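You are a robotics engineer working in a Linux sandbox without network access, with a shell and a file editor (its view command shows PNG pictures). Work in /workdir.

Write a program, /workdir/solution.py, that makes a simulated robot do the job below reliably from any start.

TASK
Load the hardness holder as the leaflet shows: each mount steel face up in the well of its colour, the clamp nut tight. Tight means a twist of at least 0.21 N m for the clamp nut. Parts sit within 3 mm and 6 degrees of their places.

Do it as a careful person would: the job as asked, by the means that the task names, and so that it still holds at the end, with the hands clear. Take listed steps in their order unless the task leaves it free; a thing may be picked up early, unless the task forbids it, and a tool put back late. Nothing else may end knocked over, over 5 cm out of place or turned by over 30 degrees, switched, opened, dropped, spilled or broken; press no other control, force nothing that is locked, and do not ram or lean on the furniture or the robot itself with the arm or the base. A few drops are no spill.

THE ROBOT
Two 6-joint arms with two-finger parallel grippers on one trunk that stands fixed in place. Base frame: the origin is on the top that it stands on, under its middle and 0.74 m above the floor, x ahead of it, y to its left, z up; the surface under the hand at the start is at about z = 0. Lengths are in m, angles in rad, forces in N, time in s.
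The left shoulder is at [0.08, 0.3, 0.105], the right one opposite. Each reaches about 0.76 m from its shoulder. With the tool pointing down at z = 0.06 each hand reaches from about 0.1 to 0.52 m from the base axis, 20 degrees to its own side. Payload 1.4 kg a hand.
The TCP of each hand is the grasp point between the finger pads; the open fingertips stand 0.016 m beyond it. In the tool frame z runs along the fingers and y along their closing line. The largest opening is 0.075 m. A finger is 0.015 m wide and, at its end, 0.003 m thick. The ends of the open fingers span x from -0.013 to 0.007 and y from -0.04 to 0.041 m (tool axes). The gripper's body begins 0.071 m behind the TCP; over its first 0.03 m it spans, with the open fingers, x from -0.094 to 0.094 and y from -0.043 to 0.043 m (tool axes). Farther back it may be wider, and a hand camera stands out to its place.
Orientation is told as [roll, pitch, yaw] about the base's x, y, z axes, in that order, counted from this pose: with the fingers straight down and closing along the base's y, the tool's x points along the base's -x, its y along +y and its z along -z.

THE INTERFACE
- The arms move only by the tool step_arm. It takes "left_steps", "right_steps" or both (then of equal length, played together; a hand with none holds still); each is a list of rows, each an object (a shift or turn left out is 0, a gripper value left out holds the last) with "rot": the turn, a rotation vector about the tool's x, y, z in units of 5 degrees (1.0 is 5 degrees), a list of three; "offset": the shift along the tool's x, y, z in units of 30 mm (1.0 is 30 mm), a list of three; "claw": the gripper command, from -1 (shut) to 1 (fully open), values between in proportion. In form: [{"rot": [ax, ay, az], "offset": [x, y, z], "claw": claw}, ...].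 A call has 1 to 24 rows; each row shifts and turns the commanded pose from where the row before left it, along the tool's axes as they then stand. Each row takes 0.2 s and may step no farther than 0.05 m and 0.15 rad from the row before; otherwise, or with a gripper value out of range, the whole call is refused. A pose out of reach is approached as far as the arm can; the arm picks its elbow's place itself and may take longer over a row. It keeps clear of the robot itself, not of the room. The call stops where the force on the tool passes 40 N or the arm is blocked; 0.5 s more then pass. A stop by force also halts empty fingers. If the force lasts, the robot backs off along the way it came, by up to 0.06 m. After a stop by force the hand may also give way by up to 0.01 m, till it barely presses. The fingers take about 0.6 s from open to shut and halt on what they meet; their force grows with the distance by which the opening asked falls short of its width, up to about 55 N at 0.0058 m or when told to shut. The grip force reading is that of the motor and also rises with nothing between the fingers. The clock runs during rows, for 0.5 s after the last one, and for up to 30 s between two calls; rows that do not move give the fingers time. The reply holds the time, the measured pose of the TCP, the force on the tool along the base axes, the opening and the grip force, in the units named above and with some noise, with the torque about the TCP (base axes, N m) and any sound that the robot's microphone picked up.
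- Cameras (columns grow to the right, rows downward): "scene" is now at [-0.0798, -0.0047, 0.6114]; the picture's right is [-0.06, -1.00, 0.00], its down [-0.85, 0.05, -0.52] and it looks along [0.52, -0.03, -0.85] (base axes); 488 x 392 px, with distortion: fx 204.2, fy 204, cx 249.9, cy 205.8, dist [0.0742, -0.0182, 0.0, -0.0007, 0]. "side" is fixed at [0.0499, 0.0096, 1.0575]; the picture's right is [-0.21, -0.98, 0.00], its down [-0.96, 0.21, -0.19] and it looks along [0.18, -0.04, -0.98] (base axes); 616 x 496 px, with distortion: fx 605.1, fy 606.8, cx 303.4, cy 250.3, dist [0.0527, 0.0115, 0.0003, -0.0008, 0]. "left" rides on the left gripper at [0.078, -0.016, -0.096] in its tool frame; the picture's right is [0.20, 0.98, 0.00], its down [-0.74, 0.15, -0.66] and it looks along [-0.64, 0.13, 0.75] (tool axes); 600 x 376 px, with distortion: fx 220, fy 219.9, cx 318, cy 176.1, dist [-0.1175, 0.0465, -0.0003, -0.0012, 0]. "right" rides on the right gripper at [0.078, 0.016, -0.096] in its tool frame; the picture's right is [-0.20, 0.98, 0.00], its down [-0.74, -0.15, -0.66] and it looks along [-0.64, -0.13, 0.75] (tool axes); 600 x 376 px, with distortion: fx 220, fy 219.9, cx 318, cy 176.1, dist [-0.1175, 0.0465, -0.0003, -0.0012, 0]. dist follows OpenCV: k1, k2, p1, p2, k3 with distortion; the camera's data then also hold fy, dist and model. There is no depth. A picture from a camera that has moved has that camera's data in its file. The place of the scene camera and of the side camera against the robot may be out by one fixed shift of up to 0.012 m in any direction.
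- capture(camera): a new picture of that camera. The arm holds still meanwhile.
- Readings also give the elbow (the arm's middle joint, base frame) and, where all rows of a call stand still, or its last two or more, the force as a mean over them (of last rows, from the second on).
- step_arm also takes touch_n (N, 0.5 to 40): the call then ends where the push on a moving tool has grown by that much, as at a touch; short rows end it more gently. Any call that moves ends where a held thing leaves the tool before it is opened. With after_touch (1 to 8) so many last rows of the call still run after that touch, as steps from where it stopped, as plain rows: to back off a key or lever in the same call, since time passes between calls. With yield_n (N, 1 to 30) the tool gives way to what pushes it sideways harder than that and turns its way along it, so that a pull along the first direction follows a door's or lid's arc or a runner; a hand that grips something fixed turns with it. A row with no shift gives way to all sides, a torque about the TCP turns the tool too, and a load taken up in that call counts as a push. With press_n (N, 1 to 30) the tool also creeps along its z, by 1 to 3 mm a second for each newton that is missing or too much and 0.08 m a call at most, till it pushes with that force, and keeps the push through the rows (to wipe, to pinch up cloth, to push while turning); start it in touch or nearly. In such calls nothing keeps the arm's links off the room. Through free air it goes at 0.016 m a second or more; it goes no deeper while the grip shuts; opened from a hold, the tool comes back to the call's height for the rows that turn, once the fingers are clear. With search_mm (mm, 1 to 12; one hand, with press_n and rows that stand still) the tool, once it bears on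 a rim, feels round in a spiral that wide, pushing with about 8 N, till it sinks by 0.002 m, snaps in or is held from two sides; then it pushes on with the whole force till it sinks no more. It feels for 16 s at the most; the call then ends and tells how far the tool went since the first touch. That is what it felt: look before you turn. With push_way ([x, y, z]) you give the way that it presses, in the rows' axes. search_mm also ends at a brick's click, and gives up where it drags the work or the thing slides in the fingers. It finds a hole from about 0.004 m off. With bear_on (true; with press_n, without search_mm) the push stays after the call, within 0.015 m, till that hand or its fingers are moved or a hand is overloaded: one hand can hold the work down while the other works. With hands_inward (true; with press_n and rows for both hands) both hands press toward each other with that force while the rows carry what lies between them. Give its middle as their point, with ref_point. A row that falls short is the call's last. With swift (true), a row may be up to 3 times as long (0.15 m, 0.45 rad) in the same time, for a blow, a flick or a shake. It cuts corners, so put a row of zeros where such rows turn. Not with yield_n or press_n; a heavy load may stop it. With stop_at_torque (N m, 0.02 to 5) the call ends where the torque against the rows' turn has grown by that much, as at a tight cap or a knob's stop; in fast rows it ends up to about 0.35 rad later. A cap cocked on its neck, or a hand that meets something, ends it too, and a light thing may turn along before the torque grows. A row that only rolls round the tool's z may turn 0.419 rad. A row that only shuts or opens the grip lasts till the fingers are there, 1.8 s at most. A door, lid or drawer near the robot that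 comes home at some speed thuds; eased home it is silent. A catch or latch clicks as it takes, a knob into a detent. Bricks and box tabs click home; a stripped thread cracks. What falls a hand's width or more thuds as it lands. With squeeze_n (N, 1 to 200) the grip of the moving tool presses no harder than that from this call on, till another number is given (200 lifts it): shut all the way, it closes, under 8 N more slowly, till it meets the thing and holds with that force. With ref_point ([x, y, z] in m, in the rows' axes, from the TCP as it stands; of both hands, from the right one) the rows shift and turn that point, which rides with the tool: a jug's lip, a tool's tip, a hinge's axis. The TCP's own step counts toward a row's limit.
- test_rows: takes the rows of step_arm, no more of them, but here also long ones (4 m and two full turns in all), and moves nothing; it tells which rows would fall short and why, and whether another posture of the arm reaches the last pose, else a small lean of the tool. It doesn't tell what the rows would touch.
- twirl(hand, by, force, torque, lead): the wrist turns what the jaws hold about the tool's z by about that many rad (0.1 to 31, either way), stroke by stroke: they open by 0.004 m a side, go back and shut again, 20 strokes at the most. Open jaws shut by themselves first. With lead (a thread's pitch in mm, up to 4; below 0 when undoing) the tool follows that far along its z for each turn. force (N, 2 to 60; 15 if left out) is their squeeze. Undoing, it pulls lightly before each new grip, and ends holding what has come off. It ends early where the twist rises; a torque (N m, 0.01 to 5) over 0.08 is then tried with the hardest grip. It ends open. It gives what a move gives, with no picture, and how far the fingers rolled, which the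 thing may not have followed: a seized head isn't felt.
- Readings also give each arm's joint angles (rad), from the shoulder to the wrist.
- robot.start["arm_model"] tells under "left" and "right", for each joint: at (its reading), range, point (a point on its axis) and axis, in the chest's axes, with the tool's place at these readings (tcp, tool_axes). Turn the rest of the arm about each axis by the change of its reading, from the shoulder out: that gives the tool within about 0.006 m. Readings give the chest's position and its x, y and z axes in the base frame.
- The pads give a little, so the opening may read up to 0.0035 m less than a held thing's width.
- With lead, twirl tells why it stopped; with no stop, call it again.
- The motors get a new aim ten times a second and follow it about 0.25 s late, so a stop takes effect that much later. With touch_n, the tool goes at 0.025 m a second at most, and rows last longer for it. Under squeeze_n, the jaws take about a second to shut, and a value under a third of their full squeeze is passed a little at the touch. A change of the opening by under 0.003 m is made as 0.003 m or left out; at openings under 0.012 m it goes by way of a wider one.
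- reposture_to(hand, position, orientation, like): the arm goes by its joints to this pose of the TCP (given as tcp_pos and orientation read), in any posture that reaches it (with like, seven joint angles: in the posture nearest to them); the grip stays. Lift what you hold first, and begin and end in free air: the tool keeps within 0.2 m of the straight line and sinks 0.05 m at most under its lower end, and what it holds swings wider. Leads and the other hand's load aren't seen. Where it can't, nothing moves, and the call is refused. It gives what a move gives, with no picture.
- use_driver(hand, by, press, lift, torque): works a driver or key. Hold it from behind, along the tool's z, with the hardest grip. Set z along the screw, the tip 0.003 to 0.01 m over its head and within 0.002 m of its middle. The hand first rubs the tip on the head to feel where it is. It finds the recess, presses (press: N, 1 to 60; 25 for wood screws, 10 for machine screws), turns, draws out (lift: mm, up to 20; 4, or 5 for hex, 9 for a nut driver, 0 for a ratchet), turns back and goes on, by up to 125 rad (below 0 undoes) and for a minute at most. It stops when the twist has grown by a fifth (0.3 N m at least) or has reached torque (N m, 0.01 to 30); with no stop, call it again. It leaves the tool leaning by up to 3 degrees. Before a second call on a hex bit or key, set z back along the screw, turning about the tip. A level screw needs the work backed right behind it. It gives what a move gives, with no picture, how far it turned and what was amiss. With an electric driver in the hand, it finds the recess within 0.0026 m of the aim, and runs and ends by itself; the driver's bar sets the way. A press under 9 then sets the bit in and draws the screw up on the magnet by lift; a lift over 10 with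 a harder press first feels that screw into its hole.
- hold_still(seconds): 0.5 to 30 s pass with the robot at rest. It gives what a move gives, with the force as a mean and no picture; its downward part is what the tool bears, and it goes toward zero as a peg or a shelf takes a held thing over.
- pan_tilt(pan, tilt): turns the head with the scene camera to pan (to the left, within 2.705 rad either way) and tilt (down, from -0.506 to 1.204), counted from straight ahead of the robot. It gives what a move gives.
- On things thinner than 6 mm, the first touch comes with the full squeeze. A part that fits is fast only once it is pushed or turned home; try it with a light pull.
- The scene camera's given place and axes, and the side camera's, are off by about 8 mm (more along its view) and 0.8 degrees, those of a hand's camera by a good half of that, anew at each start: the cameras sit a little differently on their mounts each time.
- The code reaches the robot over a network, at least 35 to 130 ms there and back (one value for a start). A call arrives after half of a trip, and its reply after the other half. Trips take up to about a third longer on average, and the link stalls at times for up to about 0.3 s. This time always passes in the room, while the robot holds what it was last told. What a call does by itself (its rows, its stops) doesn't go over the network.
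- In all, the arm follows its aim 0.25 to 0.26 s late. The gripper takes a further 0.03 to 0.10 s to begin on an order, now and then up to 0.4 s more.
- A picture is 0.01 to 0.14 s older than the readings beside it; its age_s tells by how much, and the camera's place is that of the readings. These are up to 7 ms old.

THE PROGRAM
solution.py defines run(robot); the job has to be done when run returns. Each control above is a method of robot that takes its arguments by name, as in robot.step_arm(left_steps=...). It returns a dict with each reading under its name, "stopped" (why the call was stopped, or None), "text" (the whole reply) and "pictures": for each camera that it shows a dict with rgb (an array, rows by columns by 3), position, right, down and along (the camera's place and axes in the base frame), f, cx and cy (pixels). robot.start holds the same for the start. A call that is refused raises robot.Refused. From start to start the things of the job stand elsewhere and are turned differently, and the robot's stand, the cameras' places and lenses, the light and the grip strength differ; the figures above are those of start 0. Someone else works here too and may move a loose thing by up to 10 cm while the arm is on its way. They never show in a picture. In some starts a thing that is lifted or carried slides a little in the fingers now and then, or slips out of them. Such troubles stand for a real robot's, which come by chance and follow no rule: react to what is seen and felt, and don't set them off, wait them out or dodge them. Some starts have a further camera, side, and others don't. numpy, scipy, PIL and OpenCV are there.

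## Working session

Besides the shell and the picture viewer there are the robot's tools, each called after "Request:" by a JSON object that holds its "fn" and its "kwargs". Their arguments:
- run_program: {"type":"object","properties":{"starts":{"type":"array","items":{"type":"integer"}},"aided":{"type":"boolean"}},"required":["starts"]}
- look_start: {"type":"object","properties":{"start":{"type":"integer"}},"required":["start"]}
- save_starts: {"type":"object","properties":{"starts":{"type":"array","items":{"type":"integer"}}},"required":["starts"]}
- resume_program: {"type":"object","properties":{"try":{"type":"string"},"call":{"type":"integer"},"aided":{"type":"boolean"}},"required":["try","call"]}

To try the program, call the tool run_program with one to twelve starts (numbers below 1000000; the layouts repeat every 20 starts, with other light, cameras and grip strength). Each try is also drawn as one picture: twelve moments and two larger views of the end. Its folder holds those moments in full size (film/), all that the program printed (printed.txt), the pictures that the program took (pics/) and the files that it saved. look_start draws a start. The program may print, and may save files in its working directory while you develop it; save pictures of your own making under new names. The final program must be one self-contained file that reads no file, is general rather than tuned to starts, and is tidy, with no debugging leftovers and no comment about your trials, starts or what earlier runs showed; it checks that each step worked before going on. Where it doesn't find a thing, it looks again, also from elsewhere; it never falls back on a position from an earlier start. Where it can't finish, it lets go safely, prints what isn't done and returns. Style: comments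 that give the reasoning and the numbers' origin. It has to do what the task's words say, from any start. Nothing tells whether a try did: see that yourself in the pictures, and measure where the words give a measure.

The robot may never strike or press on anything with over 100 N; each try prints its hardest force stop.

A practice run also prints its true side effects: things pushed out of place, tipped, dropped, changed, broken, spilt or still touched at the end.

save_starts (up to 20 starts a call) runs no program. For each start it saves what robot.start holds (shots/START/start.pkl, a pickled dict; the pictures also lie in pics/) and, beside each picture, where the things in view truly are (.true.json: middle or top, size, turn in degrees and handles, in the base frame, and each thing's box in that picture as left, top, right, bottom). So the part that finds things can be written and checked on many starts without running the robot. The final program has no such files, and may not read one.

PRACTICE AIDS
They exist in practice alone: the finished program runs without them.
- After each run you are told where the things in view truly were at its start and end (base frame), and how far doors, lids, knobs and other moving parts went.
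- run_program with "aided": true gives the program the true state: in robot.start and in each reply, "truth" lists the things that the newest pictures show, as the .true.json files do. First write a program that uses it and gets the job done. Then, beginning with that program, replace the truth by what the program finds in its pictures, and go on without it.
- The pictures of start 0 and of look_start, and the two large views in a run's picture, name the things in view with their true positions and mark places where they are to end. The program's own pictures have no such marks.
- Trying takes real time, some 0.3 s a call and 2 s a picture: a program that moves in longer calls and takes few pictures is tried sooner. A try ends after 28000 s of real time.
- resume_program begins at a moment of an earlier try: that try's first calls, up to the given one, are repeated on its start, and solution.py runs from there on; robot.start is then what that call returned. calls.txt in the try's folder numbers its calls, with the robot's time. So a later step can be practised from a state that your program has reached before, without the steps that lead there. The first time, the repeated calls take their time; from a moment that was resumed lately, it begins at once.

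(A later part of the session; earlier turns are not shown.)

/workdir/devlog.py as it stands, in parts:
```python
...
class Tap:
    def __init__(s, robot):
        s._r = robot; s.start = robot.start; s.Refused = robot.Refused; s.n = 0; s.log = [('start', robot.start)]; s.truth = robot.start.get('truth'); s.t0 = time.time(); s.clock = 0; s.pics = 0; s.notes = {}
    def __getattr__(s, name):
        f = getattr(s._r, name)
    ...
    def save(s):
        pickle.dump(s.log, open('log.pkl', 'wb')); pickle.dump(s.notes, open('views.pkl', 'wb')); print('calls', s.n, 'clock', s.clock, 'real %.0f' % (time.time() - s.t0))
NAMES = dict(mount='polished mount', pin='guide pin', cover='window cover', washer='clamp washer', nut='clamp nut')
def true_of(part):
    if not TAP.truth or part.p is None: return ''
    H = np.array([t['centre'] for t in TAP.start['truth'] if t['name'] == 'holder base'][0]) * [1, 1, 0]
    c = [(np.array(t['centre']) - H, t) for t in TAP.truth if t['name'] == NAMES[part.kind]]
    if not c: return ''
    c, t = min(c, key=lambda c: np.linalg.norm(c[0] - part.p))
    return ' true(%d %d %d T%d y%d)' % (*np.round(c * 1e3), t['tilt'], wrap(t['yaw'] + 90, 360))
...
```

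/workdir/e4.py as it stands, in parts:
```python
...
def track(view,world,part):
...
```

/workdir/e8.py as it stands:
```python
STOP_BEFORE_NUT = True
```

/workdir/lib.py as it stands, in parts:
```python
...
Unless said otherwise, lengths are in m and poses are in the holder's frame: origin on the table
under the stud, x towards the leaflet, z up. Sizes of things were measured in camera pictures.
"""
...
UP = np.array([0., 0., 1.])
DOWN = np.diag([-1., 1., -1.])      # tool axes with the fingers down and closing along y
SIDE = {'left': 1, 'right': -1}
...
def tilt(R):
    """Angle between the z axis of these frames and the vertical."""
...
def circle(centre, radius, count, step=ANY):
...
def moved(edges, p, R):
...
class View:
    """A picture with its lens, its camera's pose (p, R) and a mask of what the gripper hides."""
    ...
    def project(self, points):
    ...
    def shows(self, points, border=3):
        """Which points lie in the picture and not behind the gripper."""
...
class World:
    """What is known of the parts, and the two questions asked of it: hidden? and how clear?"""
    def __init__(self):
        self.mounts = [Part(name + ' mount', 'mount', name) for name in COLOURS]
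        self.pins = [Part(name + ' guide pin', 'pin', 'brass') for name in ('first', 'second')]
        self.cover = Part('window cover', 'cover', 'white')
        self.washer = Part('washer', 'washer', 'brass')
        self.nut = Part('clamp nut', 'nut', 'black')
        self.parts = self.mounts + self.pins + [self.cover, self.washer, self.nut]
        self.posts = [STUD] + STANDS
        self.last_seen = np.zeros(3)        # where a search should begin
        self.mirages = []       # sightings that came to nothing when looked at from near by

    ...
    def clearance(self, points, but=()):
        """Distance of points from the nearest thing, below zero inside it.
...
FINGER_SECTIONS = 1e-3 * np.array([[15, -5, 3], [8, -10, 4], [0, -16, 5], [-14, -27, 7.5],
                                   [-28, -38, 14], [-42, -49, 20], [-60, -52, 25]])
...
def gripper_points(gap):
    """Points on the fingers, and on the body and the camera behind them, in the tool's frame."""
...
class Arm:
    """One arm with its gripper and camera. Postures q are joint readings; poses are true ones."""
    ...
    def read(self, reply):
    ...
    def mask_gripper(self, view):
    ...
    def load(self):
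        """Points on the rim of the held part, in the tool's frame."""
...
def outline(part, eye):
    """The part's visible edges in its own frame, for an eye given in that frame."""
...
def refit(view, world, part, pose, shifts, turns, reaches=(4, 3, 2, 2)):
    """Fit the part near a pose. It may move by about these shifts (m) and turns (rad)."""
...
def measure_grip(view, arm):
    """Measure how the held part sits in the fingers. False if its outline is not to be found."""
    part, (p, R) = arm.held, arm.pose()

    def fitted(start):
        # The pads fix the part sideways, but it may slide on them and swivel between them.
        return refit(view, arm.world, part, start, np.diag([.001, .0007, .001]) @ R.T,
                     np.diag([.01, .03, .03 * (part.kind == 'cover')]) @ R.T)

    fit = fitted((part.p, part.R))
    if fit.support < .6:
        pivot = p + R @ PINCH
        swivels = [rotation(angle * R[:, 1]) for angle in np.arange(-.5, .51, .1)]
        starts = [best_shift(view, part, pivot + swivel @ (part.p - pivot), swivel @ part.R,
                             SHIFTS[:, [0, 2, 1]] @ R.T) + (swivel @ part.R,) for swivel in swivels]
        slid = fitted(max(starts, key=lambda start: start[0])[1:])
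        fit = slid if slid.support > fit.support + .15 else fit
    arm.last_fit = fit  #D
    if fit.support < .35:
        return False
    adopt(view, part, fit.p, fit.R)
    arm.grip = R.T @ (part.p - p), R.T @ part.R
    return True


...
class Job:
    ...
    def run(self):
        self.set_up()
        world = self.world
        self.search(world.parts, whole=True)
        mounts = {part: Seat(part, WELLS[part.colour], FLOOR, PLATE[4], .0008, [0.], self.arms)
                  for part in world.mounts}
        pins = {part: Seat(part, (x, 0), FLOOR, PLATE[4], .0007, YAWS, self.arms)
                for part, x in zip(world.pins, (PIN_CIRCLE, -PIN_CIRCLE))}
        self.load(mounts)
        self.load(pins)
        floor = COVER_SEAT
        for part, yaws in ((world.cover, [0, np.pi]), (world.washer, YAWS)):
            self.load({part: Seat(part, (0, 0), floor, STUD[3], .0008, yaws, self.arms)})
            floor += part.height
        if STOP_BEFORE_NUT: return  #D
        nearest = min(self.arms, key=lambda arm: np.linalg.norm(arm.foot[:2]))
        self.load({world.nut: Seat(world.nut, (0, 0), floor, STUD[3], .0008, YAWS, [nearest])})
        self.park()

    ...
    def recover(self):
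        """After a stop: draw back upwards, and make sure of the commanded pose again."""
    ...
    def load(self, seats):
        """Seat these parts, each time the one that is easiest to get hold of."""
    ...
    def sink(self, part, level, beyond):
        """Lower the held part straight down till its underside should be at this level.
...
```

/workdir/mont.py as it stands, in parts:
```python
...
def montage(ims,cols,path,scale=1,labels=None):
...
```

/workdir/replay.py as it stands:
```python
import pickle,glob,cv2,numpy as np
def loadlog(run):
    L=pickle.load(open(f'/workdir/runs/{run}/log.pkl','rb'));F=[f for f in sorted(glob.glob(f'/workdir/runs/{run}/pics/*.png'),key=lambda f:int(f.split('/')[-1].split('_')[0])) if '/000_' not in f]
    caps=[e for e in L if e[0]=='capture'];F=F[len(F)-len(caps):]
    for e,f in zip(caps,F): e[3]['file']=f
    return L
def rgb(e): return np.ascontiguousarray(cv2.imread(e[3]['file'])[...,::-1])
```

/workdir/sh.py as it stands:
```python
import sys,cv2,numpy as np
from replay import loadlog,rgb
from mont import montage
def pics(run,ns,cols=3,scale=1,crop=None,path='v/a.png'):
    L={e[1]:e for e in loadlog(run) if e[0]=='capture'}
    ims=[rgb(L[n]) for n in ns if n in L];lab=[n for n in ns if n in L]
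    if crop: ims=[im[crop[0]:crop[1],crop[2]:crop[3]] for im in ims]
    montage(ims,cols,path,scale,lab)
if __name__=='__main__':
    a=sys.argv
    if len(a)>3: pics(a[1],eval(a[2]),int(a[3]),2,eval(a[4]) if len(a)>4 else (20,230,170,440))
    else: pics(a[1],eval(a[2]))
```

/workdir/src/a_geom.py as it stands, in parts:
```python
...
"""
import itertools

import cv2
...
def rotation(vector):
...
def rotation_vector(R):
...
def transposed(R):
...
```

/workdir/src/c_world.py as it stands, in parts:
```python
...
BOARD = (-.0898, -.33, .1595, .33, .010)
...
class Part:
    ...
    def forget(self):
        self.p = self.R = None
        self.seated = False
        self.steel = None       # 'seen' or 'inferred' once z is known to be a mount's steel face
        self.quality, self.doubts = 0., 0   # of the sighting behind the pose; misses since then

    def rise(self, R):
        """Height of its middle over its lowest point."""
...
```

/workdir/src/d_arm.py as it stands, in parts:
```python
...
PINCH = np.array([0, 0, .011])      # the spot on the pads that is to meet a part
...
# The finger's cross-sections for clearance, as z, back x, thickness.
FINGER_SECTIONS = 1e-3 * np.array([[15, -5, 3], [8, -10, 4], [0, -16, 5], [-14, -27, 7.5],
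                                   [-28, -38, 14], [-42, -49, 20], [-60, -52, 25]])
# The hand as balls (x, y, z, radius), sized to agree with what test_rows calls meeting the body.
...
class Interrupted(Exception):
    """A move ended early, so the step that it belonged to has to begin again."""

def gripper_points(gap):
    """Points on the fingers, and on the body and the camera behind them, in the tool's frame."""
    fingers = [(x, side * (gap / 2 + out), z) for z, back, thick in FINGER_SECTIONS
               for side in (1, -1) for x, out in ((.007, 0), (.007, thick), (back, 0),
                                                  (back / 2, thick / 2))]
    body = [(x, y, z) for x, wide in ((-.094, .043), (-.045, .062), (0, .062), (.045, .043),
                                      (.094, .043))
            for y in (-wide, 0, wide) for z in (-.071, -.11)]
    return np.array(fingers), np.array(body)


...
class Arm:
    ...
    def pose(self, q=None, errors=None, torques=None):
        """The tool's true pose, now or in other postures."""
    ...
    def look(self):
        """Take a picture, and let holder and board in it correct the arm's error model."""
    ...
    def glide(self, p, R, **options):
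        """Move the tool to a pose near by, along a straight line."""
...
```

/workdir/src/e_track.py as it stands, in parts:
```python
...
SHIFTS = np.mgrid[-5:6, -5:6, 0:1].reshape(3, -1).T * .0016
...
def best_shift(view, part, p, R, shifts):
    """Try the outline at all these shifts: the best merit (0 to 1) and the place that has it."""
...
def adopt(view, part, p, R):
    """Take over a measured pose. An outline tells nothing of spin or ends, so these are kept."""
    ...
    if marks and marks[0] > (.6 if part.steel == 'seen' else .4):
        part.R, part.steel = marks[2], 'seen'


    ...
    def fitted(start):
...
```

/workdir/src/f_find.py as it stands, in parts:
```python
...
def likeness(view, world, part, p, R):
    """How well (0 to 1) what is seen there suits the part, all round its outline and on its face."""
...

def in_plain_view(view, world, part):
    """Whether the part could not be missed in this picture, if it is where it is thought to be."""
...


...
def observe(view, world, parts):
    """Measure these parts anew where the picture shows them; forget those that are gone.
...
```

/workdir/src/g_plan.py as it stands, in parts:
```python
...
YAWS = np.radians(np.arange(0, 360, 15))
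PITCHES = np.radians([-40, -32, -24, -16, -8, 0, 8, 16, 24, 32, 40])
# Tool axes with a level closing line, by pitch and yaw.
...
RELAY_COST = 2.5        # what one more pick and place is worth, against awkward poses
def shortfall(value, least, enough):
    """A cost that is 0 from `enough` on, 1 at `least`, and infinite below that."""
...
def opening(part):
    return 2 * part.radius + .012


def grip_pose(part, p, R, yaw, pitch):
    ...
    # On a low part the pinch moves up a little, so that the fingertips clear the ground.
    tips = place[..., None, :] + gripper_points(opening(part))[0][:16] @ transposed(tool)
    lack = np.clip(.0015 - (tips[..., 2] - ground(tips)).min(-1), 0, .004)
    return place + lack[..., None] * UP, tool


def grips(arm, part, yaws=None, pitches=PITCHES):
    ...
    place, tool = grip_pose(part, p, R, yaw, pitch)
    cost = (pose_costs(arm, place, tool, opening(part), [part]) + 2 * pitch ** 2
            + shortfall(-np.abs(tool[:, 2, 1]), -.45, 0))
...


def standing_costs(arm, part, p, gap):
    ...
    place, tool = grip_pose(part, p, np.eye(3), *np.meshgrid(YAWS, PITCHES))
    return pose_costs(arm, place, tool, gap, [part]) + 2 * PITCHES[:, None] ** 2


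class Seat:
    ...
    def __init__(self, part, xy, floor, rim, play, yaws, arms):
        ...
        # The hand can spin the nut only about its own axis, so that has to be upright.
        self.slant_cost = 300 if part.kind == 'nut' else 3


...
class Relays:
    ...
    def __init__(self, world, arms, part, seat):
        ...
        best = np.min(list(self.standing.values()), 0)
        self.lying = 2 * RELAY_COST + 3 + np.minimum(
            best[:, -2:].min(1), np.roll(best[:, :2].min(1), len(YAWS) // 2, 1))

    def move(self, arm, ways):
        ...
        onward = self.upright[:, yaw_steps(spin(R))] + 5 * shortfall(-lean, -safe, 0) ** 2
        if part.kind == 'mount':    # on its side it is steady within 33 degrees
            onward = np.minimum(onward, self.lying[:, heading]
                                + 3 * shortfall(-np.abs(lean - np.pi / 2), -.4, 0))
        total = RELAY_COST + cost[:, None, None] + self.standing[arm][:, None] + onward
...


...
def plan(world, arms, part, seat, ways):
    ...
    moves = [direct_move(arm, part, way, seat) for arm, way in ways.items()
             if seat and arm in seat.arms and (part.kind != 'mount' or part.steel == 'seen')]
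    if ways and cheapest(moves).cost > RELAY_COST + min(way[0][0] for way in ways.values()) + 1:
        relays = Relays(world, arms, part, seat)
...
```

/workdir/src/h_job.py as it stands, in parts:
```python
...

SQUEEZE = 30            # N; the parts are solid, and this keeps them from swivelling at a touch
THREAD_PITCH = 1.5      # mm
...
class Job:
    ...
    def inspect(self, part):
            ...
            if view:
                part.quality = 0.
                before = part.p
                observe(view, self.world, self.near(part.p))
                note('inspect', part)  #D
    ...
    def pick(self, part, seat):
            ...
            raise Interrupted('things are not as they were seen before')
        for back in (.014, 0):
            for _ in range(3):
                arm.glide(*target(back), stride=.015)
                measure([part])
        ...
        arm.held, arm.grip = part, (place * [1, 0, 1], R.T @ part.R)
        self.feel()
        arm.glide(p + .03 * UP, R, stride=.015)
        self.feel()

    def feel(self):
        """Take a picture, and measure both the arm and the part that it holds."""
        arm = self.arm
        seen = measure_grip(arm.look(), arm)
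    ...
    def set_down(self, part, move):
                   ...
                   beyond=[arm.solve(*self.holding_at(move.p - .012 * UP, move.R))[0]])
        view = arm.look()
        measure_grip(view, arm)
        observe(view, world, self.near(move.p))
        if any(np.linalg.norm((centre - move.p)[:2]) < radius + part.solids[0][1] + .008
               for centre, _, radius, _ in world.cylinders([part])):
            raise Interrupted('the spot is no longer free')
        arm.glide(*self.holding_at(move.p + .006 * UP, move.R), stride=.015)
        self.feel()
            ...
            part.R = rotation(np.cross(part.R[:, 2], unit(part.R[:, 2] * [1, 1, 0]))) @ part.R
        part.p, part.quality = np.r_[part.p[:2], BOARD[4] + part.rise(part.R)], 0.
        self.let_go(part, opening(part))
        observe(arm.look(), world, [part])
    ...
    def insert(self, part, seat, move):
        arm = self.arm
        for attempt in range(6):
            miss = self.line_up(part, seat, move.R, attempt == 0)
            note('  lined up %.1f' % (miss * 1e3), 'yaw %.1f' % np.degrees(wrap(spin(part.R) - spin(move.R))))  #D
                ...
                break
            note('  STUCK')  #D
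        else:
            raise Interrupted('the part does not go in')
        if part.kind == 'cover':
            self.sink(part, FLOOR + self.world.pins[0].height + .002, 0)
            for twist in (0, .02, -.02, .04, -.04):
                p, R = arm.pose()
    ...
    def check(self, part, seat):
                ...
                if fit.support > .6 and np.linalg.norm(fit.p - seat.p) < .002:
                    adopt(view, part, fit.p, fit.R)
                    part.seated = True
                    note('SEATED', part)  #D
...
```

View /workdir/v/a.png

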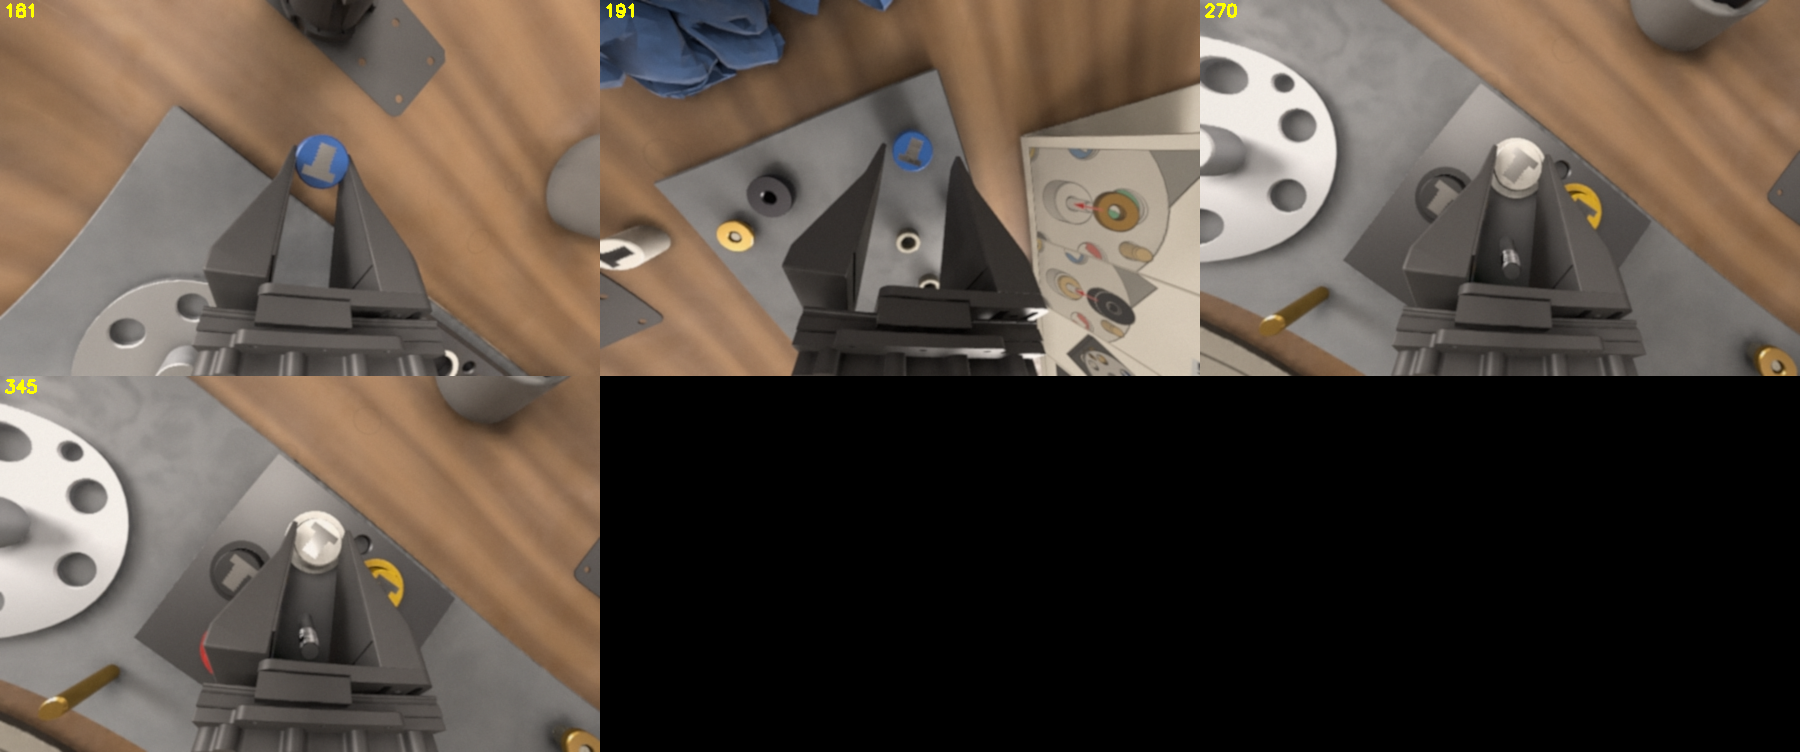

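```bash
cd /workdir && cat > rerun.py <<'E'
"""rerun.py RUN N : replay a logged run through lib up to call N, save the job's state"""
import sys,pickle,numpy as np,io,contextlib
from replay import loadlog,rgb
def state_of(job):
    def clean(a): return {k:v for k,v in a.__dict__.items() if k not in('robot','world','view','last_fit','reply','held')}
    w=job.world
    return dict(parts=[{k:v for k,v in p.__dict__.items()} for p in w.parts],world={k:w.__dict__[k] for k in('last_seen','mirages')},
      arms=[dict(clean(a),held=w.parts.index(a.held) if a.held else None) for a in job.arms],arm=job.arms.index(job.arm) if job.arm else None)
class Stop(BaseException): pass
class Fake:
    class Refused(Exception): pass
    def __init__(s,run,stop):
        s.L=loadlog(run);s.start=s.L[0][1];s.n=0;s.stop=stop
    def __getattr__(s,name):
        def call(**k):
            if s.n>=s.stop: raise Stop
            s.n+=1;e=s.L[s.n];assert e[0]==name,(s.n,name,e[0])
            r=dict(e[3])
            if name=='capture': r['pictures']={k['camera']:dict(r['pictures'][k['camera']],rgb=rgb(e))}
            return r
        return call
if __name__=='__main__':
    run,N=sys.argv[1],int(sys.argv[2])
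    src=open('lib.py').read();G={'__name__':'x','STOP_BEFORE_NUT':True};exec(src,G)
    f=Fake(run,10**9);job=G['Job'](f)
    def note(*a):
        if f.n==N and a[0]=='SEATED':
            pickle.dump(state_of(job),open(f'runs/{run}/state_{N}.pkl','wb'));raise Stop
    G['note']=note
    try: job.run()
    except Stop: print('saved',f.n)
E
export OMP_NUM_THREADS=1 OPENBLAS_NUM_THREADS=1; (time python3 rerun.py 012_start35 316) 2>&1 | tail -5 & (python3 rerun.py 012_start22 200; python3 rerun.py 012_start24 379) 2>&1 | tail; wait; python3 sh.py 012_start24 '[166,168,170,172,187,185]'
```

```text
saved 316

real	0m20.778s
user	0m19.542s
sys	0m1.015s
saved 200
saved 379
```

View /workdir/v/a.png

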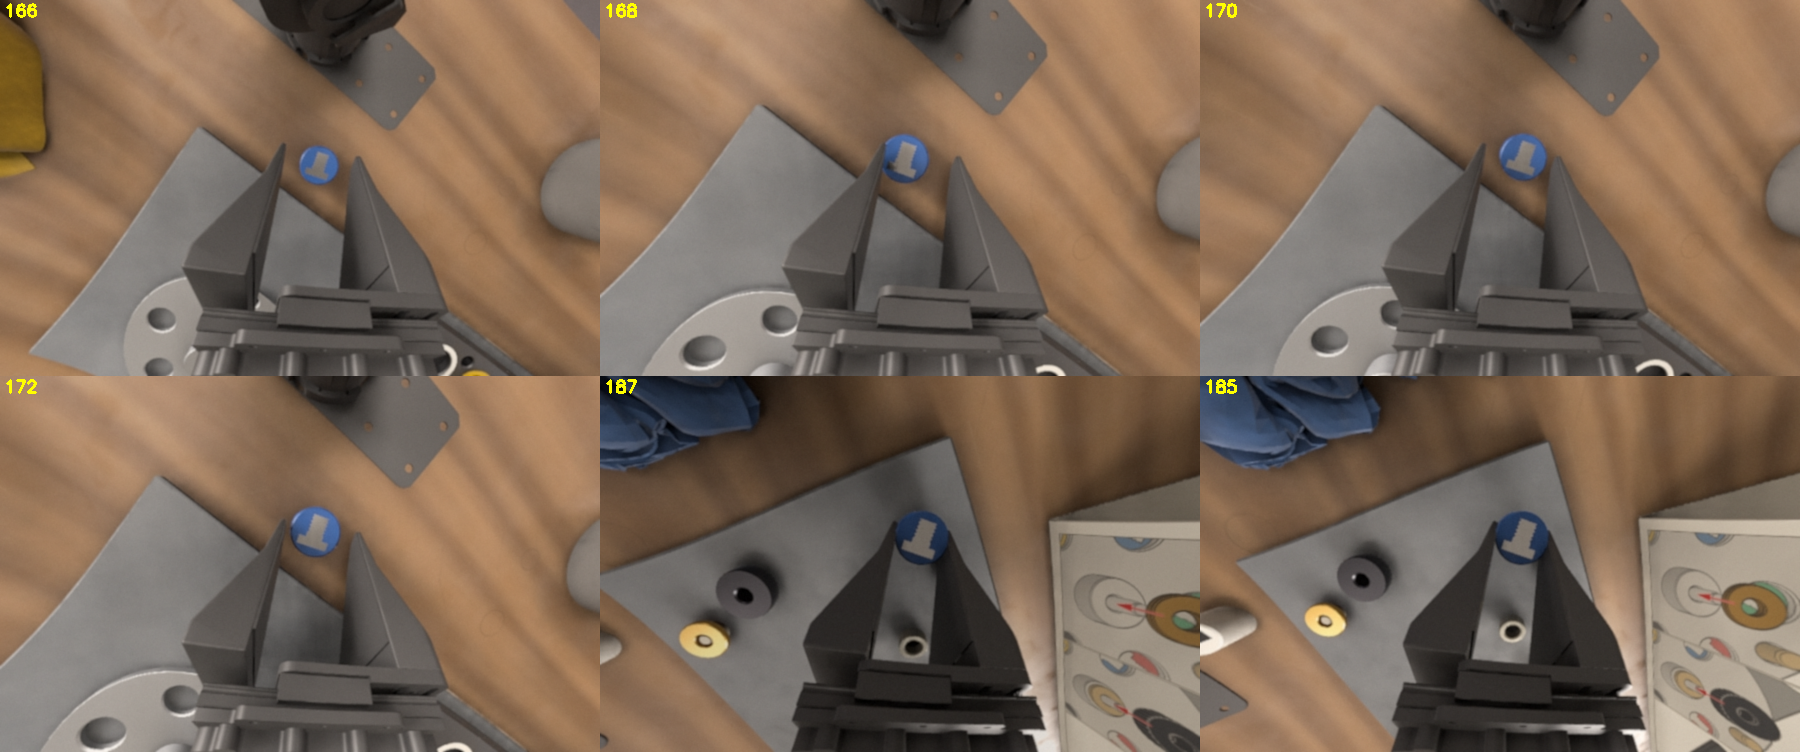

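```bash
cd /workdir && cat > t16.py <<'E'
from lib import *
import pickle
V=pickle.load(open('runs/012_start24/views.pkl','rb'))
v=V[187];p,R=v['tool'];w=World();pin=w.pins[1];pin.p,pin.R=np.array([.125,.216,.027]),np.eye(3)
print(v['parts']['second guide pin'][0],p,np.degrees(tilt(R@DOWN)))
p=p-.005*UP
for gap in(.0286,.042):
    f,b=gripper_points(gap);print(gap,w.clearance(p+f@R.T).min(),w.clearance(p+b@R.T).min())
    zs=np.linspace(.015,-.06,40);S=FINGER_SECTIONS[::-1]
    pts=np.array([(x,s*(gap/2+o*np.interp(z,S[:,0],S[:,2])*(1-u)),z) for z in zs for u in np.linspace(0,1,20) for x in [.007+u*(np.interp(z,S[:,0],S[:,1])-.007)] for o in(0,1) for s in(1,-1)])
    c=w.clearance(p+pts@R.T);print(' dense',c.min(),pts[c.argmin()])
print((pin.p+.017*UP-p)@R)
E
python3 t16.py
```

```text
[0.12521171 0.21659042 0.02700501] [0.11644684 0.2761196  0.03753246] 24.20411624702165
0.0286 0.013595195975255204 0.06486980676274462
 dense 0.013595195975255204 [-0.005   0.0143  0.015 ]
0.042 0.011402117369372527 0.06486980676274462
 dense 0.010604911885758876 [-0.0341284   0.02252921 -0.02923077]
[-0.03821588  0.03837745 -0.02976147]
```

```bash
cd /workdir && cat t12.py | head -40; cat ds.py
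```

```text
from ds import *
from lib import *
from mont import montage
ims=[];lab=[]
def draw(v,part,p,R,c,size=60):
    u=v.project(c);im=cv2.resize(cv2.getRectSubPix(v.rgb,(size,size),tuple(map(float,u))),None,fx=3,fy=3,interpolation=cv2.INTER_CUBIC)
    for x in v.project(moved(outline(part,R.T@(v.p-p)),p,R)[:,:3]): cv2.circle(im,tuple(((x-u+size/2)*3).astype(int).tolist()),1,(255,0,255),-1)
    return im
for r,col in ((22,'green'),(31,'green'),(36,'black'),(23,'yellow'),(28,'black'),(25,'black')):
    V,T=dataset(f'011_start{r}');w=World();part=[m for m in w.mounts if m.colour==col][0];t=[t for t in T if t['kind']=='mount' and t['colour']==col][0];n=0
    for v in sorted(V,key=lambda v:np.linalg.norm(v.p-t['p'])):
        if v.shows(t['p'],15) and n<3:
            n+=1;B=blobs(v,part);B=[b for b in B if np.linalg.norm((b-t['p'])[:2])<.025]
            f=match(v,w,part,B[0] if B else t['p']);l=likeness(v,w,part,f.p,f.R)
            ims.append(draw(v,part,f.p,f.R,t['p']));lab.append('%s s%d l%d T%d'%('B' if B else '-',f.support*100,l*100,np.degrees(tilt(f.R))))
montage(ims,6,'v/a.png',1,lab)
import pickle,glob,numpy as np,cv2
from replay import *
import lib as S
np.set_printoptions(precision=1,suppress=True,linewidth=200)
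KIND={'polished mount':'mount','guide pin':'pin','window cover':'cover','clamp washer':'washer','clamp nut':'nut'}
ORDER=['black','red','green','blue','yellow','white']
def dataset(run):
    L=loadlog(run);V=pickle.load(open(f'/workdir/runs/{run}/views.pkl','rb'));caps={e[1]:e for e in L if e[0]=='capture'}
    H=np.array([t['centre'] for t in L[0][1]['truth'] if t['name']=='holder base'][0])*[1,1,0]
    T=[t for t in L[0][1]['truth'] if t['name'] in KIND]
    if sum(t['name']=='polished mount' for t in T)<6: T.insert(1,dict(name='polished mount',centre=[.174,-.377,.01],tilt=0,yaw=147))
    ms=iter(ORDER);tr=[dict(kind=KIND[t['name']],colour=next(ms) if t['name']=='polished mount' else {'cover':'white','nut':'black'}.get(KIND[t['name']],'brass'),p=np.array(t['centre'])-H,tilt=t['tilt'],yaw=t['yaw']) for t in T]
    out=[]
    for v in V:
        e=caps[v['n']];pic=dict(e[3]['pictures'][v['hand']],rgb=rgb(e));w=S.View(pic);w.p,w.R,w.trusted,w.hand,w.n=v['p'],v['R'],v['trusted'],v['hand'],v['n']
        w.mask=np.unpackbits(v['mask'])[:w.mask.size].reshape(w.mask.shape);w.rgb=pic['rgb'];out.append(w)
    return out,tr
RUNS=sorted(r.split('/')[-1] for r in glob.glob('/workdir/runs/011_*'))
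```

```bash
cd /workdir && cat > vs.py <<'E'
"""views of a logged job run, with masks, worlds and truth"""
import pickle,numpy as np,cv2
from replay import *
import lib as S
np.set_printoptions(precision=1,suppress=True,linewidth=200)
NAMES=dict(mount='polished mount',pin='guide pin',cover='window cover',washer='clamp washer',nut='clamp nut')
class Run:
    def __init__(s,run):
        s.L=loadlog(run);s.V=pickle.load(open(f'/workdir/runs/{run}/views.pkl','rb'));s.caps={e[1]:e for e in s.L if e[0]=='capture'}
        h=[t['centre'] for e in s.L for t in (e[-1].get('truth') or []) if t['name']=='holder base'];s.H=np.array(h[0])*[1,1,0] if h else None
    def view(s,n):
        v=s.V[n];e=s.caps[n];pic=dict(e[3]['pictures'][v['hand']],rgb=rgb(e));w=S.View(pic);w.rgb=pic['rgb']
        a=S.Arm.__new__(S.Arm);a.side=S.SIDE[v['hand']];a.gap=v['gap'];a.camera_place,a.camera_axes=v['cam'];a.mask_gripper(w)
        w.p,w.R,w.trusted,w.n,w.tool=v['p'],v['R'],v['trusted'],n,v['tool'];w.world=S.World();w.held=None
        for p in w.world.parts:
            p.p,p.R,p.seated=v['parts'][p.name]
            if p.name==v['held']: w.held=p
        return w
    def true(s,n,part,p=None):
        T=s.caps[n][3].get('truth') or [];c=[(np.array(t['centre'])-s.H,t) for t in T if t['name']==NAMES[part.kind]]
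        return min(c,key=lambda c:np.linalg.norm(c[0]-(part.p if p is None else p))) if c else (None,None)
def draw(v,pts,c,size=80,k=5):
    u=np.round(v.project(c));im=cv2.resize(cv2.getRectSubPix(v.rgb,(size+1,size+1),tuple(map(float,u))),None,fx=k,fy=k,interpolation=cv2.INTER_CUBIC)
    for x,ok in zip(v.project(pts),v.shows(pts)): cv2.circle(im,tuple(np.round((x-u+size/2+.5)*k-.5).astype(int).tolist()),1,(255,0,255) if ok else (0,255,255),-1)
    return im
E
cat > t17.py <<'E'
from vs import *
from lib import *
from mont import montage
ims=[];lab=[]
for run,ns in(('012_start35',[44,53,90,99,115,125,204,213]),('012_start24',[44,53,77,86])):
  r=Run(run)
  for n in ns:
    v=r.view(n);P=v.held;p,R=P.p,P.R;T=v.tool[1]
    for _ in range(3):
        f=refit(v,v.world,P,(p,R),np.diag([.001,.0007,.001])@T.T,np.diag([.01,.1,0])@T.T,(2,2));p,R=f.p,f.R
    ims.append(draw(v,moved(outline(P,R.T@(v.p-p)),p,R)[:,:3],p));lab.append('%d %s %s'%(n,(T.T@R)[:2,2]*57.3,(T.T@UP)[:2]*57.3))
montage(ims,4,'v/a.png',1,lab)
E
python3 t17.py
```

```text
(no output)
```

View /workdir/v/a.png

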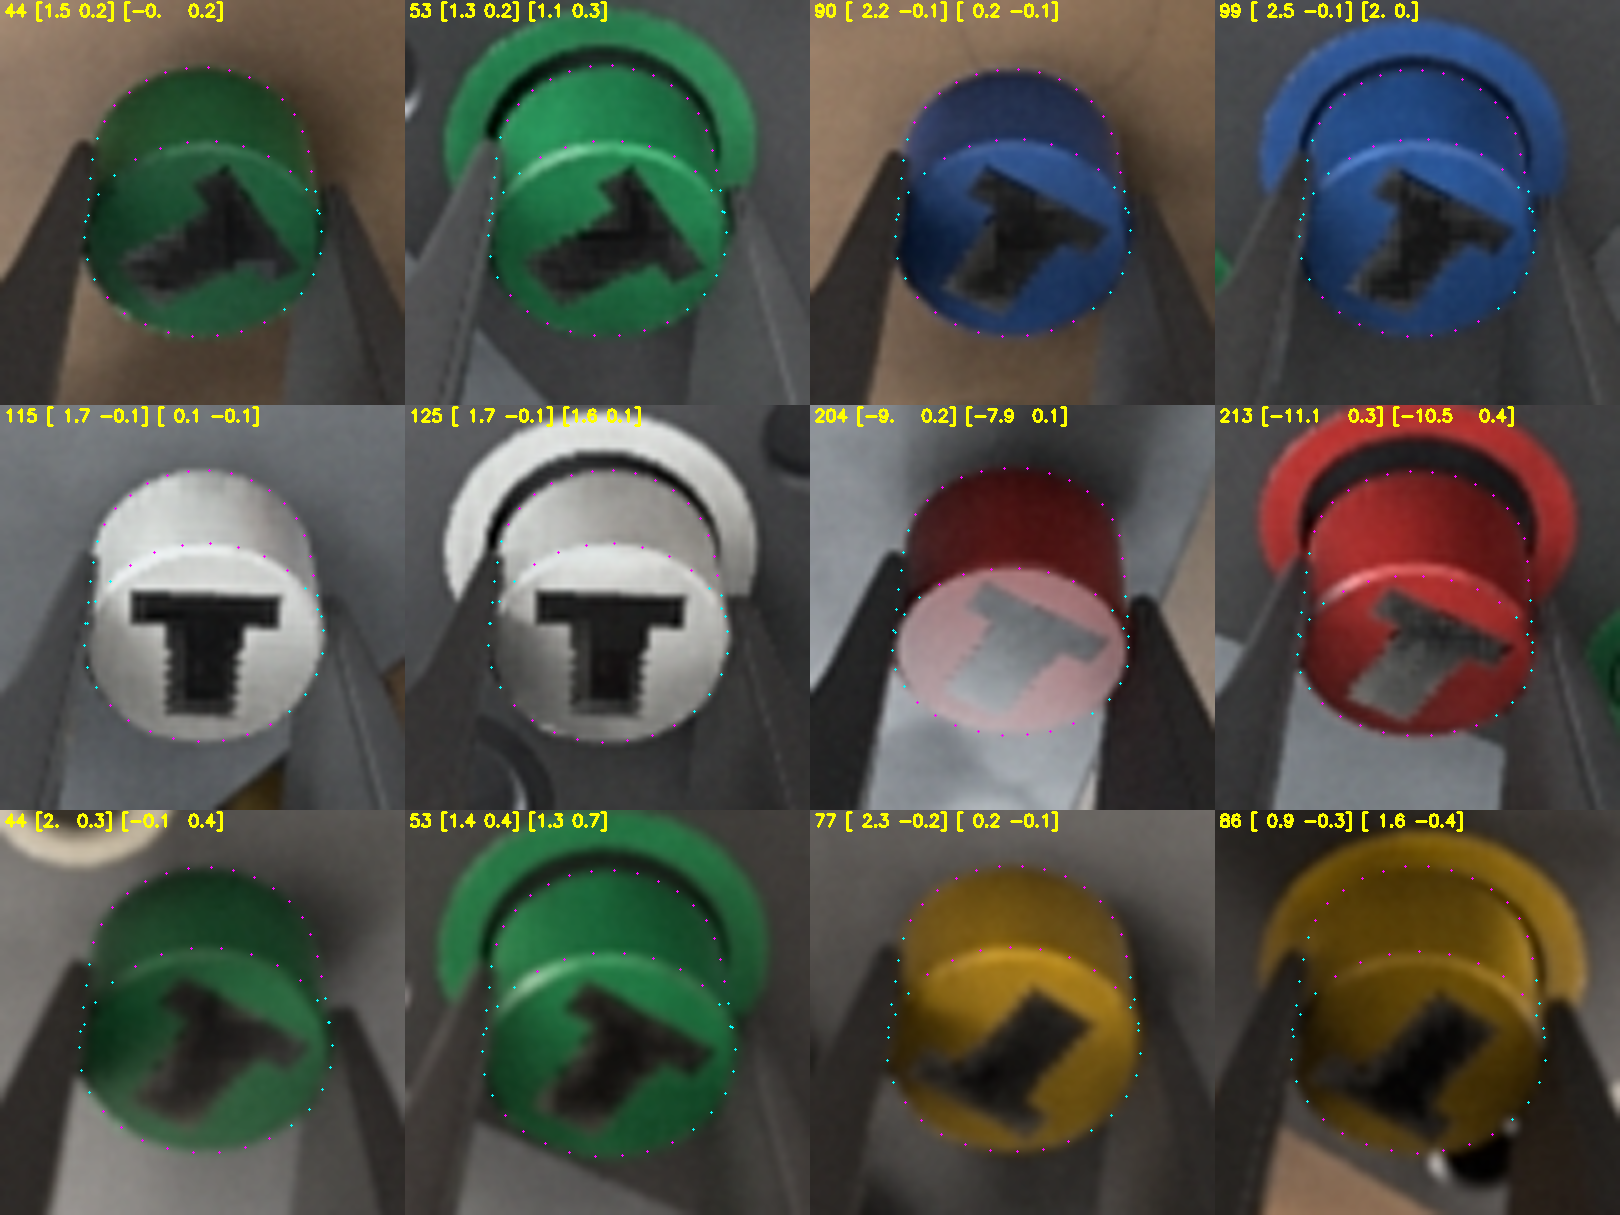

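```bash
cd /workdir && python3 - <<'E'
import re
def sub(f,a,b,cnt=1):
    s=open(f).read();assert s.count(a)>=1,(f,a);open(f,'w').write(s.replace(a,b,cnt))
# --- fingers
sub('src/d_arm.py','''FINGER_SECTIONS = 1e-3 * np.array([[15, -5, 3], [8, -10, 4], [0, -16, 5], [-14, -27, 7.5],
                                   [-28, -38, 14], [-42, -49, 20], [-60, -52, 25]])''',
'''FINGER_SECTIONS = 1e-3 * np.array([[15, -5, 3], [8, -10, 4], [0, -16, 5], [-10, -24, 7],
                                   [-20, -32, 10], [-31, -40, 15], [-42, -49, 20], [-60, -52, 25]])''')
sub('src/d_arm.py','''               for side in (1, -1) for x, out in ((.007, 0), (.007, thick), (back, 0),
                                                  (back / 2, thick / 2))]''',
'''               for side in (1, -1) for x, out in [(.007, 0), (back, 0)]
               + [(x, thick) for x in np.linspace(.007, back, 2 + int(-back / .012))]]''')
sub('src/d_arm.py','def gripper_points(gap):','@functools.lru_cache(64)\ndef gripper_points(gap):')
sub('src/a_geom.py','import itertools\n','import functools\nimport itertools\n')
# --- grip measurement
sub('src/e_track.py','''    adopt(view, part, fit.p, fit.R)
    arm.grip =''','''    # The glint on a rim feigns up to 3 degrees of swivel, so less than 4 is not believed. The
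    # lower end, which is what has to be aimed, is seen directly and stays as fitted.
    if part.kind != 'cover' and fit.R[:, 2] @ part.R[:, 2] > np.cos(.07):
        fit.p, fit.R = fit.p + part.height / 2 * (part.R - fit.R)[:, 2], part.R
    adopt(view, part, fit.p, fit.R)
    arm.grip =''')
sub('src/e_track.py','''        part.R, part.steel = marks[2], 'seen'
''','''        change = rotation_vector(part.R.T @ marks[2])
        # A reading scatters by 2 degrees; one that agrees with those before is averaged in.
        share = .4 if part.steel == 'seen' and np.linalg.norm(change) < .1 else 1
        part.R, part.steel = part.R @ rotation(share * change), 'seen'
''')
sub('src/f_find.py','''def in_plain_view(''','''def track(view, world, part):
    """Measure a part that is known to within some mm. It need not be in full view."""
    p, R = best_shift(view, part, part.p, part.R, SHIFTS)[1], part.R
    upright = abs(R[2, 2]) > .995
    turns = np.diag([0, 0, .03] if upright else [.04 * (abs(R[2, 2]) > .1)] * 2 + [.04])
    # Away from the holder the camera's height is unsure, and the part's size has to tell it.
    shifts = np.diag([.002, .002, .0004 if view.trusted and upright else .002])
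    for reaches in ((3, 2), (2, 2)):
        fit = refit(view, world, part, (p, R), shifts, turns[turns.any(1)], reaches)
        p, R = fit.p, fit.R
    return fit.support > .55 and fit.used > 14 and likeness(view, world, part, p, R) > .2 and fit


def in_plain_view(''')
sub('src/g_plan.py','''PITCHES = np.radians([-40, -32, -24, -16, -8, 0, 8, 16, 24, 32, 40])''','''PITCHES = np.radians(np.arange(-40, 49, 8))
# A pitched hand has less of the part in its pads, and sees less well how it holds it.
PITCH_COST = 5''')
s=open('src/g_plan.py').read()
s=s.replace('+ 2 * pitch ** 2','+ PITCH_COST * pitch ** 2').replace('+ 2 * PITCHES[:, None] ** 2','+ PITCH_COST * PITCHES[:, None] ** 2')
s=s.replace("300 if part.kind == 'nut' else 3","300 if part.kind == 'nut' else PITCH_COST")
s=s.replace("    return 2 * part.radius + .012\n","    return 2 * part.radius + (.02 if part.kind == 'pin' else .014)\n")
s=s.replace("""    tips = place[..., None, :] + gripper_points(opening(part))[0][:16] @ transposed(tool)
""","""    tips = gripper_points(opening(part))[0]
    tips = place[..., None, :] + tips[tips[:, 2] > 0] @ transposed(tool)
""")
s=s.replace("""        if part.kind == 'mount':    # on its side it is steady within 33 degrees
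            onward = np.minimum(onward, self.lying[:, heading]
                                + 3 * shortfall(-np.abs(lean - np.pi / 2), -.4, 0))""","""        if part.kind in ('mount', 'pin'):       # on its side a mount is steady within 33 degrees
            onward = np.minimum(onward, self.lying[:, heading]
                                + 3 * shortfall(-np.abs(lean - np.pi / 2), -.4, 0))""")
s=s.replace("self.lying = 2 * RELAY_COST + 3 +","self.lying = 2 * RELAY_COST + 5 +").replace("best[:, -2:].min(1)","best[:, -3:].min(1)")
s=s.replace("""if seat and arm in seat.arms and (part.kind != 'mount' or part.steel == 'seen')]""","""if seat and arm in seat.arms and (part.kind != 'mount' or part.steel == 'seen')
             and not part.ill_held]""")
open('src/g_plan.py','w').write(s)
sub('src/c_world.py',"        self.seated = False\n","        self.seated = self.ill_held = False\n")
# --- job
sub('src/h_job.py','''            part.quality = 0.
            observe(arm.look(), world, parts)
''','''            view = arm.look()
            fit, part.quality = track(view, world, part), 0.
            observe(view, world, [other for other in parts if other is not part or not fit])
            if fit:
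                adopt(view, part, fit.p, fit.R)
                part.quality, part.doubts = 1., 0
''')
sub('src/h_job.py','''        for back in (.014, 0):
            for _ in range(3):
''','''        for back in (.017, 0):
            for _ in range(3):
''')
sub('src/h_job.py',"SQUEEZE = 30 ","SQUEEZE = 45 ")
sub('src/h_job.py','''        self.feel()
        arm.glide(p + .03 * UP, R, stride=.015)
        self.feel()
''','''        self.feel()
        arm.glide(p + .03 * UP, R, stride=.015)
        self.feel()
        # Pinched by its very edge, it would swivel at the first touch.
        reach = abs((arm.grip[0] - PINCH) @ arm.grip[1][:, 2])
        part.ill_held = reach > part.height / 2 + .001 + .002 * (part.kind == 'washer')
''')
sub('src/h_job.py','''        part.p, part.quality = np.r_[part.p[:2], BOARD[4] + part.rise(part.R)], 0.
''','''        part.p = np.r_[part.p[:2], BOARD[4] + part.rise(part.R)]
        part.quality, part.ill_held = 0., False
''')
sub('src/h_job.py','''        for attempt in range(6):
            miss =''','''        stuck = 0
        for attempt in range(8):
            miss =''')
sub('src/h_job.py','''            note('  STUCK')  #D
''','''            note('  STUCK')  #D
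            stuck += 1
            if stuck > 2:
                part.ill_held = True
                raise Interrupted('the part must have shifted in the fingers')
''')
E
cat >> devlog.py <<'E'


def state_of(job):
    def clean(a): return {k: v for k, v in a.__dict__.items() if k not in ('robot', 'world', 'view', 'last_fit', 'reply', 'held')}
    w = job.world
    return dict(parts=[dict(p.__dict__) for p in w.parts], world={k: w.__dict__[k] for k in ('last_seen', 'mirages')},
        arms=[dict(clean(a), held=w.parts.index(a.held) if a.held else None) for a in job.arms], arm=job.arms.index(job.arm) if job.arm else None)
STATE = None
_set_up, _search, _note = Job.set_up, Job.search, note
def set_up(job):
    global JOB
    JOB = job
    if not STATE: return _set_up(job)
    import base64, zlib
    st = pickle.loads(zlib.decompress(base64.b64decode(STATE))); w = job.world
    TAP.n = st['n']; TAP.H = st['H']
    for p, d in zip(w.parts, st['parts']): p.__dict__.update({k: v for k, v in d.items() if k not in ('solids', 'radius', 'height')})
    w.__dict__.update(st['world'])
    for d in st['arms']:
        a = Arm.__new__(Arm); a.__dict__.update(d); a.robot, a.world, a.reply = job.robot, w, job.robot.start; a.held = None if d['held'] is None else w.parts[d['held']]; job.arms.append(a)
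    job.arm = None if st['arm'] is None else job.arms[st['arm']]
def search(job, wanted, whole=False):
    if not (whole and STATE): _search(job, wanted, whole)
def note(*items):
    _note(*items)
    if items[0] in ('SEATED', 'put', 'STATE', '  set down'): TAP.states[TAP.n] = pickle.dumps(state_of(JOB))
Job.set_up, Job.search = set_up, search
E
python3 - <<'E'
s=open('/workdir/devlog.py').read()
s=s.replace("s.notes = {}\n","s.notes = {}; s.states = {}\n        s.H = next((np.array(t['centre']) * [1, 1, 0] for t in s.truth or [] if t['name'] == 'holder base'), None)\n",1)
s=s.replace("pickle.dump(s.notes, open('views.pkl', 'wb'));","pickle.dump(s.notes, open('views.pkl', 'wb')); pickle.dump((s.H, s.states), open('states.pkl', 'wb'));")
s=s.replace("""    H = np.array([t['centre'] for t in TAP.start['truth'] if t['name'] == 'holder base'][0]) * [1, 1, 0]\n""","    H = TAP.H\n")
open('/workdir/devlog.py','w').write(s)
E
cat > res.py <<'E'
"""res.py RUN N [extra dev file]: build solution.py that resumes from the state saved at call N"""
import sys,pickle,base64,zlib,os,numpy as np
run,N=sys.argv[1],int(sys.argv[2])
if os.path.exists(f'runs/{run}/state_{N}.pkl'):
    st=pickle.load(open(f'runs/{run}/state_{N}.pkl','rb'));L=pickle.load(open(f'runs/{run}/log.pkl','rb'))
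    H=[np.array(t['centre'])*[1,1,0] for t in L[0][1]['truth'] if t['name']=='holder base'][0]
else:
    H,S=pickle.load(open(f'runs/{run}/states.pkl','rb'));st=pickle.loads(S[N])
st.update(n=N,H=H)
open('dev_res.py','w').write("STATE = '%s'\n"%base64.b64encode(zlib.compress(pickle.dumps(st))).decode()+(open(sys.argv[3]).read() if len(sys.argv)>3 else ''))
os.system('./build.sh dev_res.py')
E
python3 res.py 012_start35 316 e8.py; cat t14.py; sed -n 314,318p runs/012_start35/calls.txt
```

```text
# offline planner check on true layouts
from lib import *
from mont import load,truth
import sys,time
np.set_printoptions(precision=1,suppress=True,linewidth=200)
KIND={'polished mount':'mount','guide pin':'pin','window cover':'cover','clamp washer':'washer','clamp nut':'nut'}
def setup(i):
    class R: start=load(i)
    T=truth(i);H=np.array([t['centre'] for t in T if t['name']=='holder base'][0])*[1,1,0];w=World();A=[Arm(R,h,w,H,np.eye(3)) for h in SIDE]
    ms=[t for t in T if t['name']=='polished mount']
    if i==5: ms=sorted(ms,key=lambda t:[.282,.174,.231,.404,.178,.359].index(t['centre'][0]))
    pairs=[(w.mounts[list(COLOURS).index(c)],t) for c,t in zip(('black','red','green','blue','yellow','white'),ms)]+list(zip(w.pins,[t for t in T if t['name']=='guide pin']))+[(p,[t for t in T if KIND.get(t['name'])==p.kind][0]) for p in(w.cover,w.washer,w.nut)]
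    for p,t in pairs:
        p.p=np.array(t['centre'])-H;p.R=turn(2,np.radians(t['yaw']+90));p.steel='seen'
        if t['tilt']>3: p.R=rotation(np.radians(t['tilt'])*np.array([-1,0,0] if p.p[1]>.33 else [0,-1,0]))@p.R
    return w,A
def seats(w,A):
    near=[min(A,key=lambda a:np.linalg.norm(a.foot[:2]))]
    return {**{m:Seat(m,WELLS[m.colour],FLOOR,.03,.001,[0.],A) for m in w.mounts},**{p:Seat(p,(x,0),FLOOR,.03,.001,YAWS,A) for p,x in zip(w.pins,(.066,-.066))},w.cover:Seat(w.cover,(0,0),.042,.079,.001,[0,np.pi],A),w.washer:Seat(w.washer,(0,0),.062,.079,.001,YAWS,A),w.nut:Seat(w.nut,(0,0),.066,.079,.001,YAWS,near)}
if __name__=='__main__':
  for i in eval(sys.argv[1]):
    w,A=setup(i);S=seats(w,A);s='';t0=time.time()
    for group in (w.mounts,w.pins,[w.cover],[w.washer],[w.nut]):
        while any(not p.seated for p in group):
            part=min((p for p in group if not p.seated),key=lambda p:min([np.inf]+[c for a in A for c in grips(a,p)[0][:1]]));s+=' |'+(part.colour[:3] if part.kind=='mount' else part.kind[:3])
            for k in range(5):
                m=plan(w,A,part,S[part],{a:grips(a,part) for a in A})
                if not np.isfinite(m.cost): s+=' NONE';break
                s+=' %s%.0f/%.0f'%(m.arm.hand[0].upper() if m.final else m.arm.hand[0],m.cost,np.degrees(m.pitch))
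                if m.final: break
                if tilt(m.R)<.8: part.R=turn(2,spin(m.R))
                else: z=unit(m.R[:,2]*[1,1,0]);part.R=rotation(np.cross(m.R[:,2],z))@m.R;s+='~'
                part.p=np.r_[m.p[:2],.01+part.rise(part.R)]
            part.p,part.R,part.seated=S[part].p,np.eye(3),True
    print(i,'%.0fs'%(time.time()-t0),s,flush=True)
314 370.9 s step_arm
315 372.8 s step_arm
316 372.9 s capture
317 377.1 s step_arm
318 380.3 s step_arm
```

```bash
cd /workdir && cat > e9.py <<'E'
def screw_on(self, part, seat):
    arm = self.arm
    note('STATE nut over stud', part)
    note('STATE', part)
    self.sink(part, seat.rim - .002, .002)
    note('STATE', part)
    for k in range(6):
        r = self.robot.twirl(hand=arm.hand, by=6. if k == 0 else 20., lead=1.5, torque=.3, force=15)
        print(r['text']); arm.read(r); arm.held = None
        v = arm.look(); note('twirl', part, arm, arm.pose()[0] * 1e3, arm.q)
        print([t for t in TAP.truth if 'nut' in t['name']])
        if r['stopped']: break
    arm.aim, arm.in_step = arm.q, False
    self.recover()
    part.seated = True
Job.screw_on = screw_on
E
python3 res.py 012_start35 316 e9.py
```

```text
(no output)
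```

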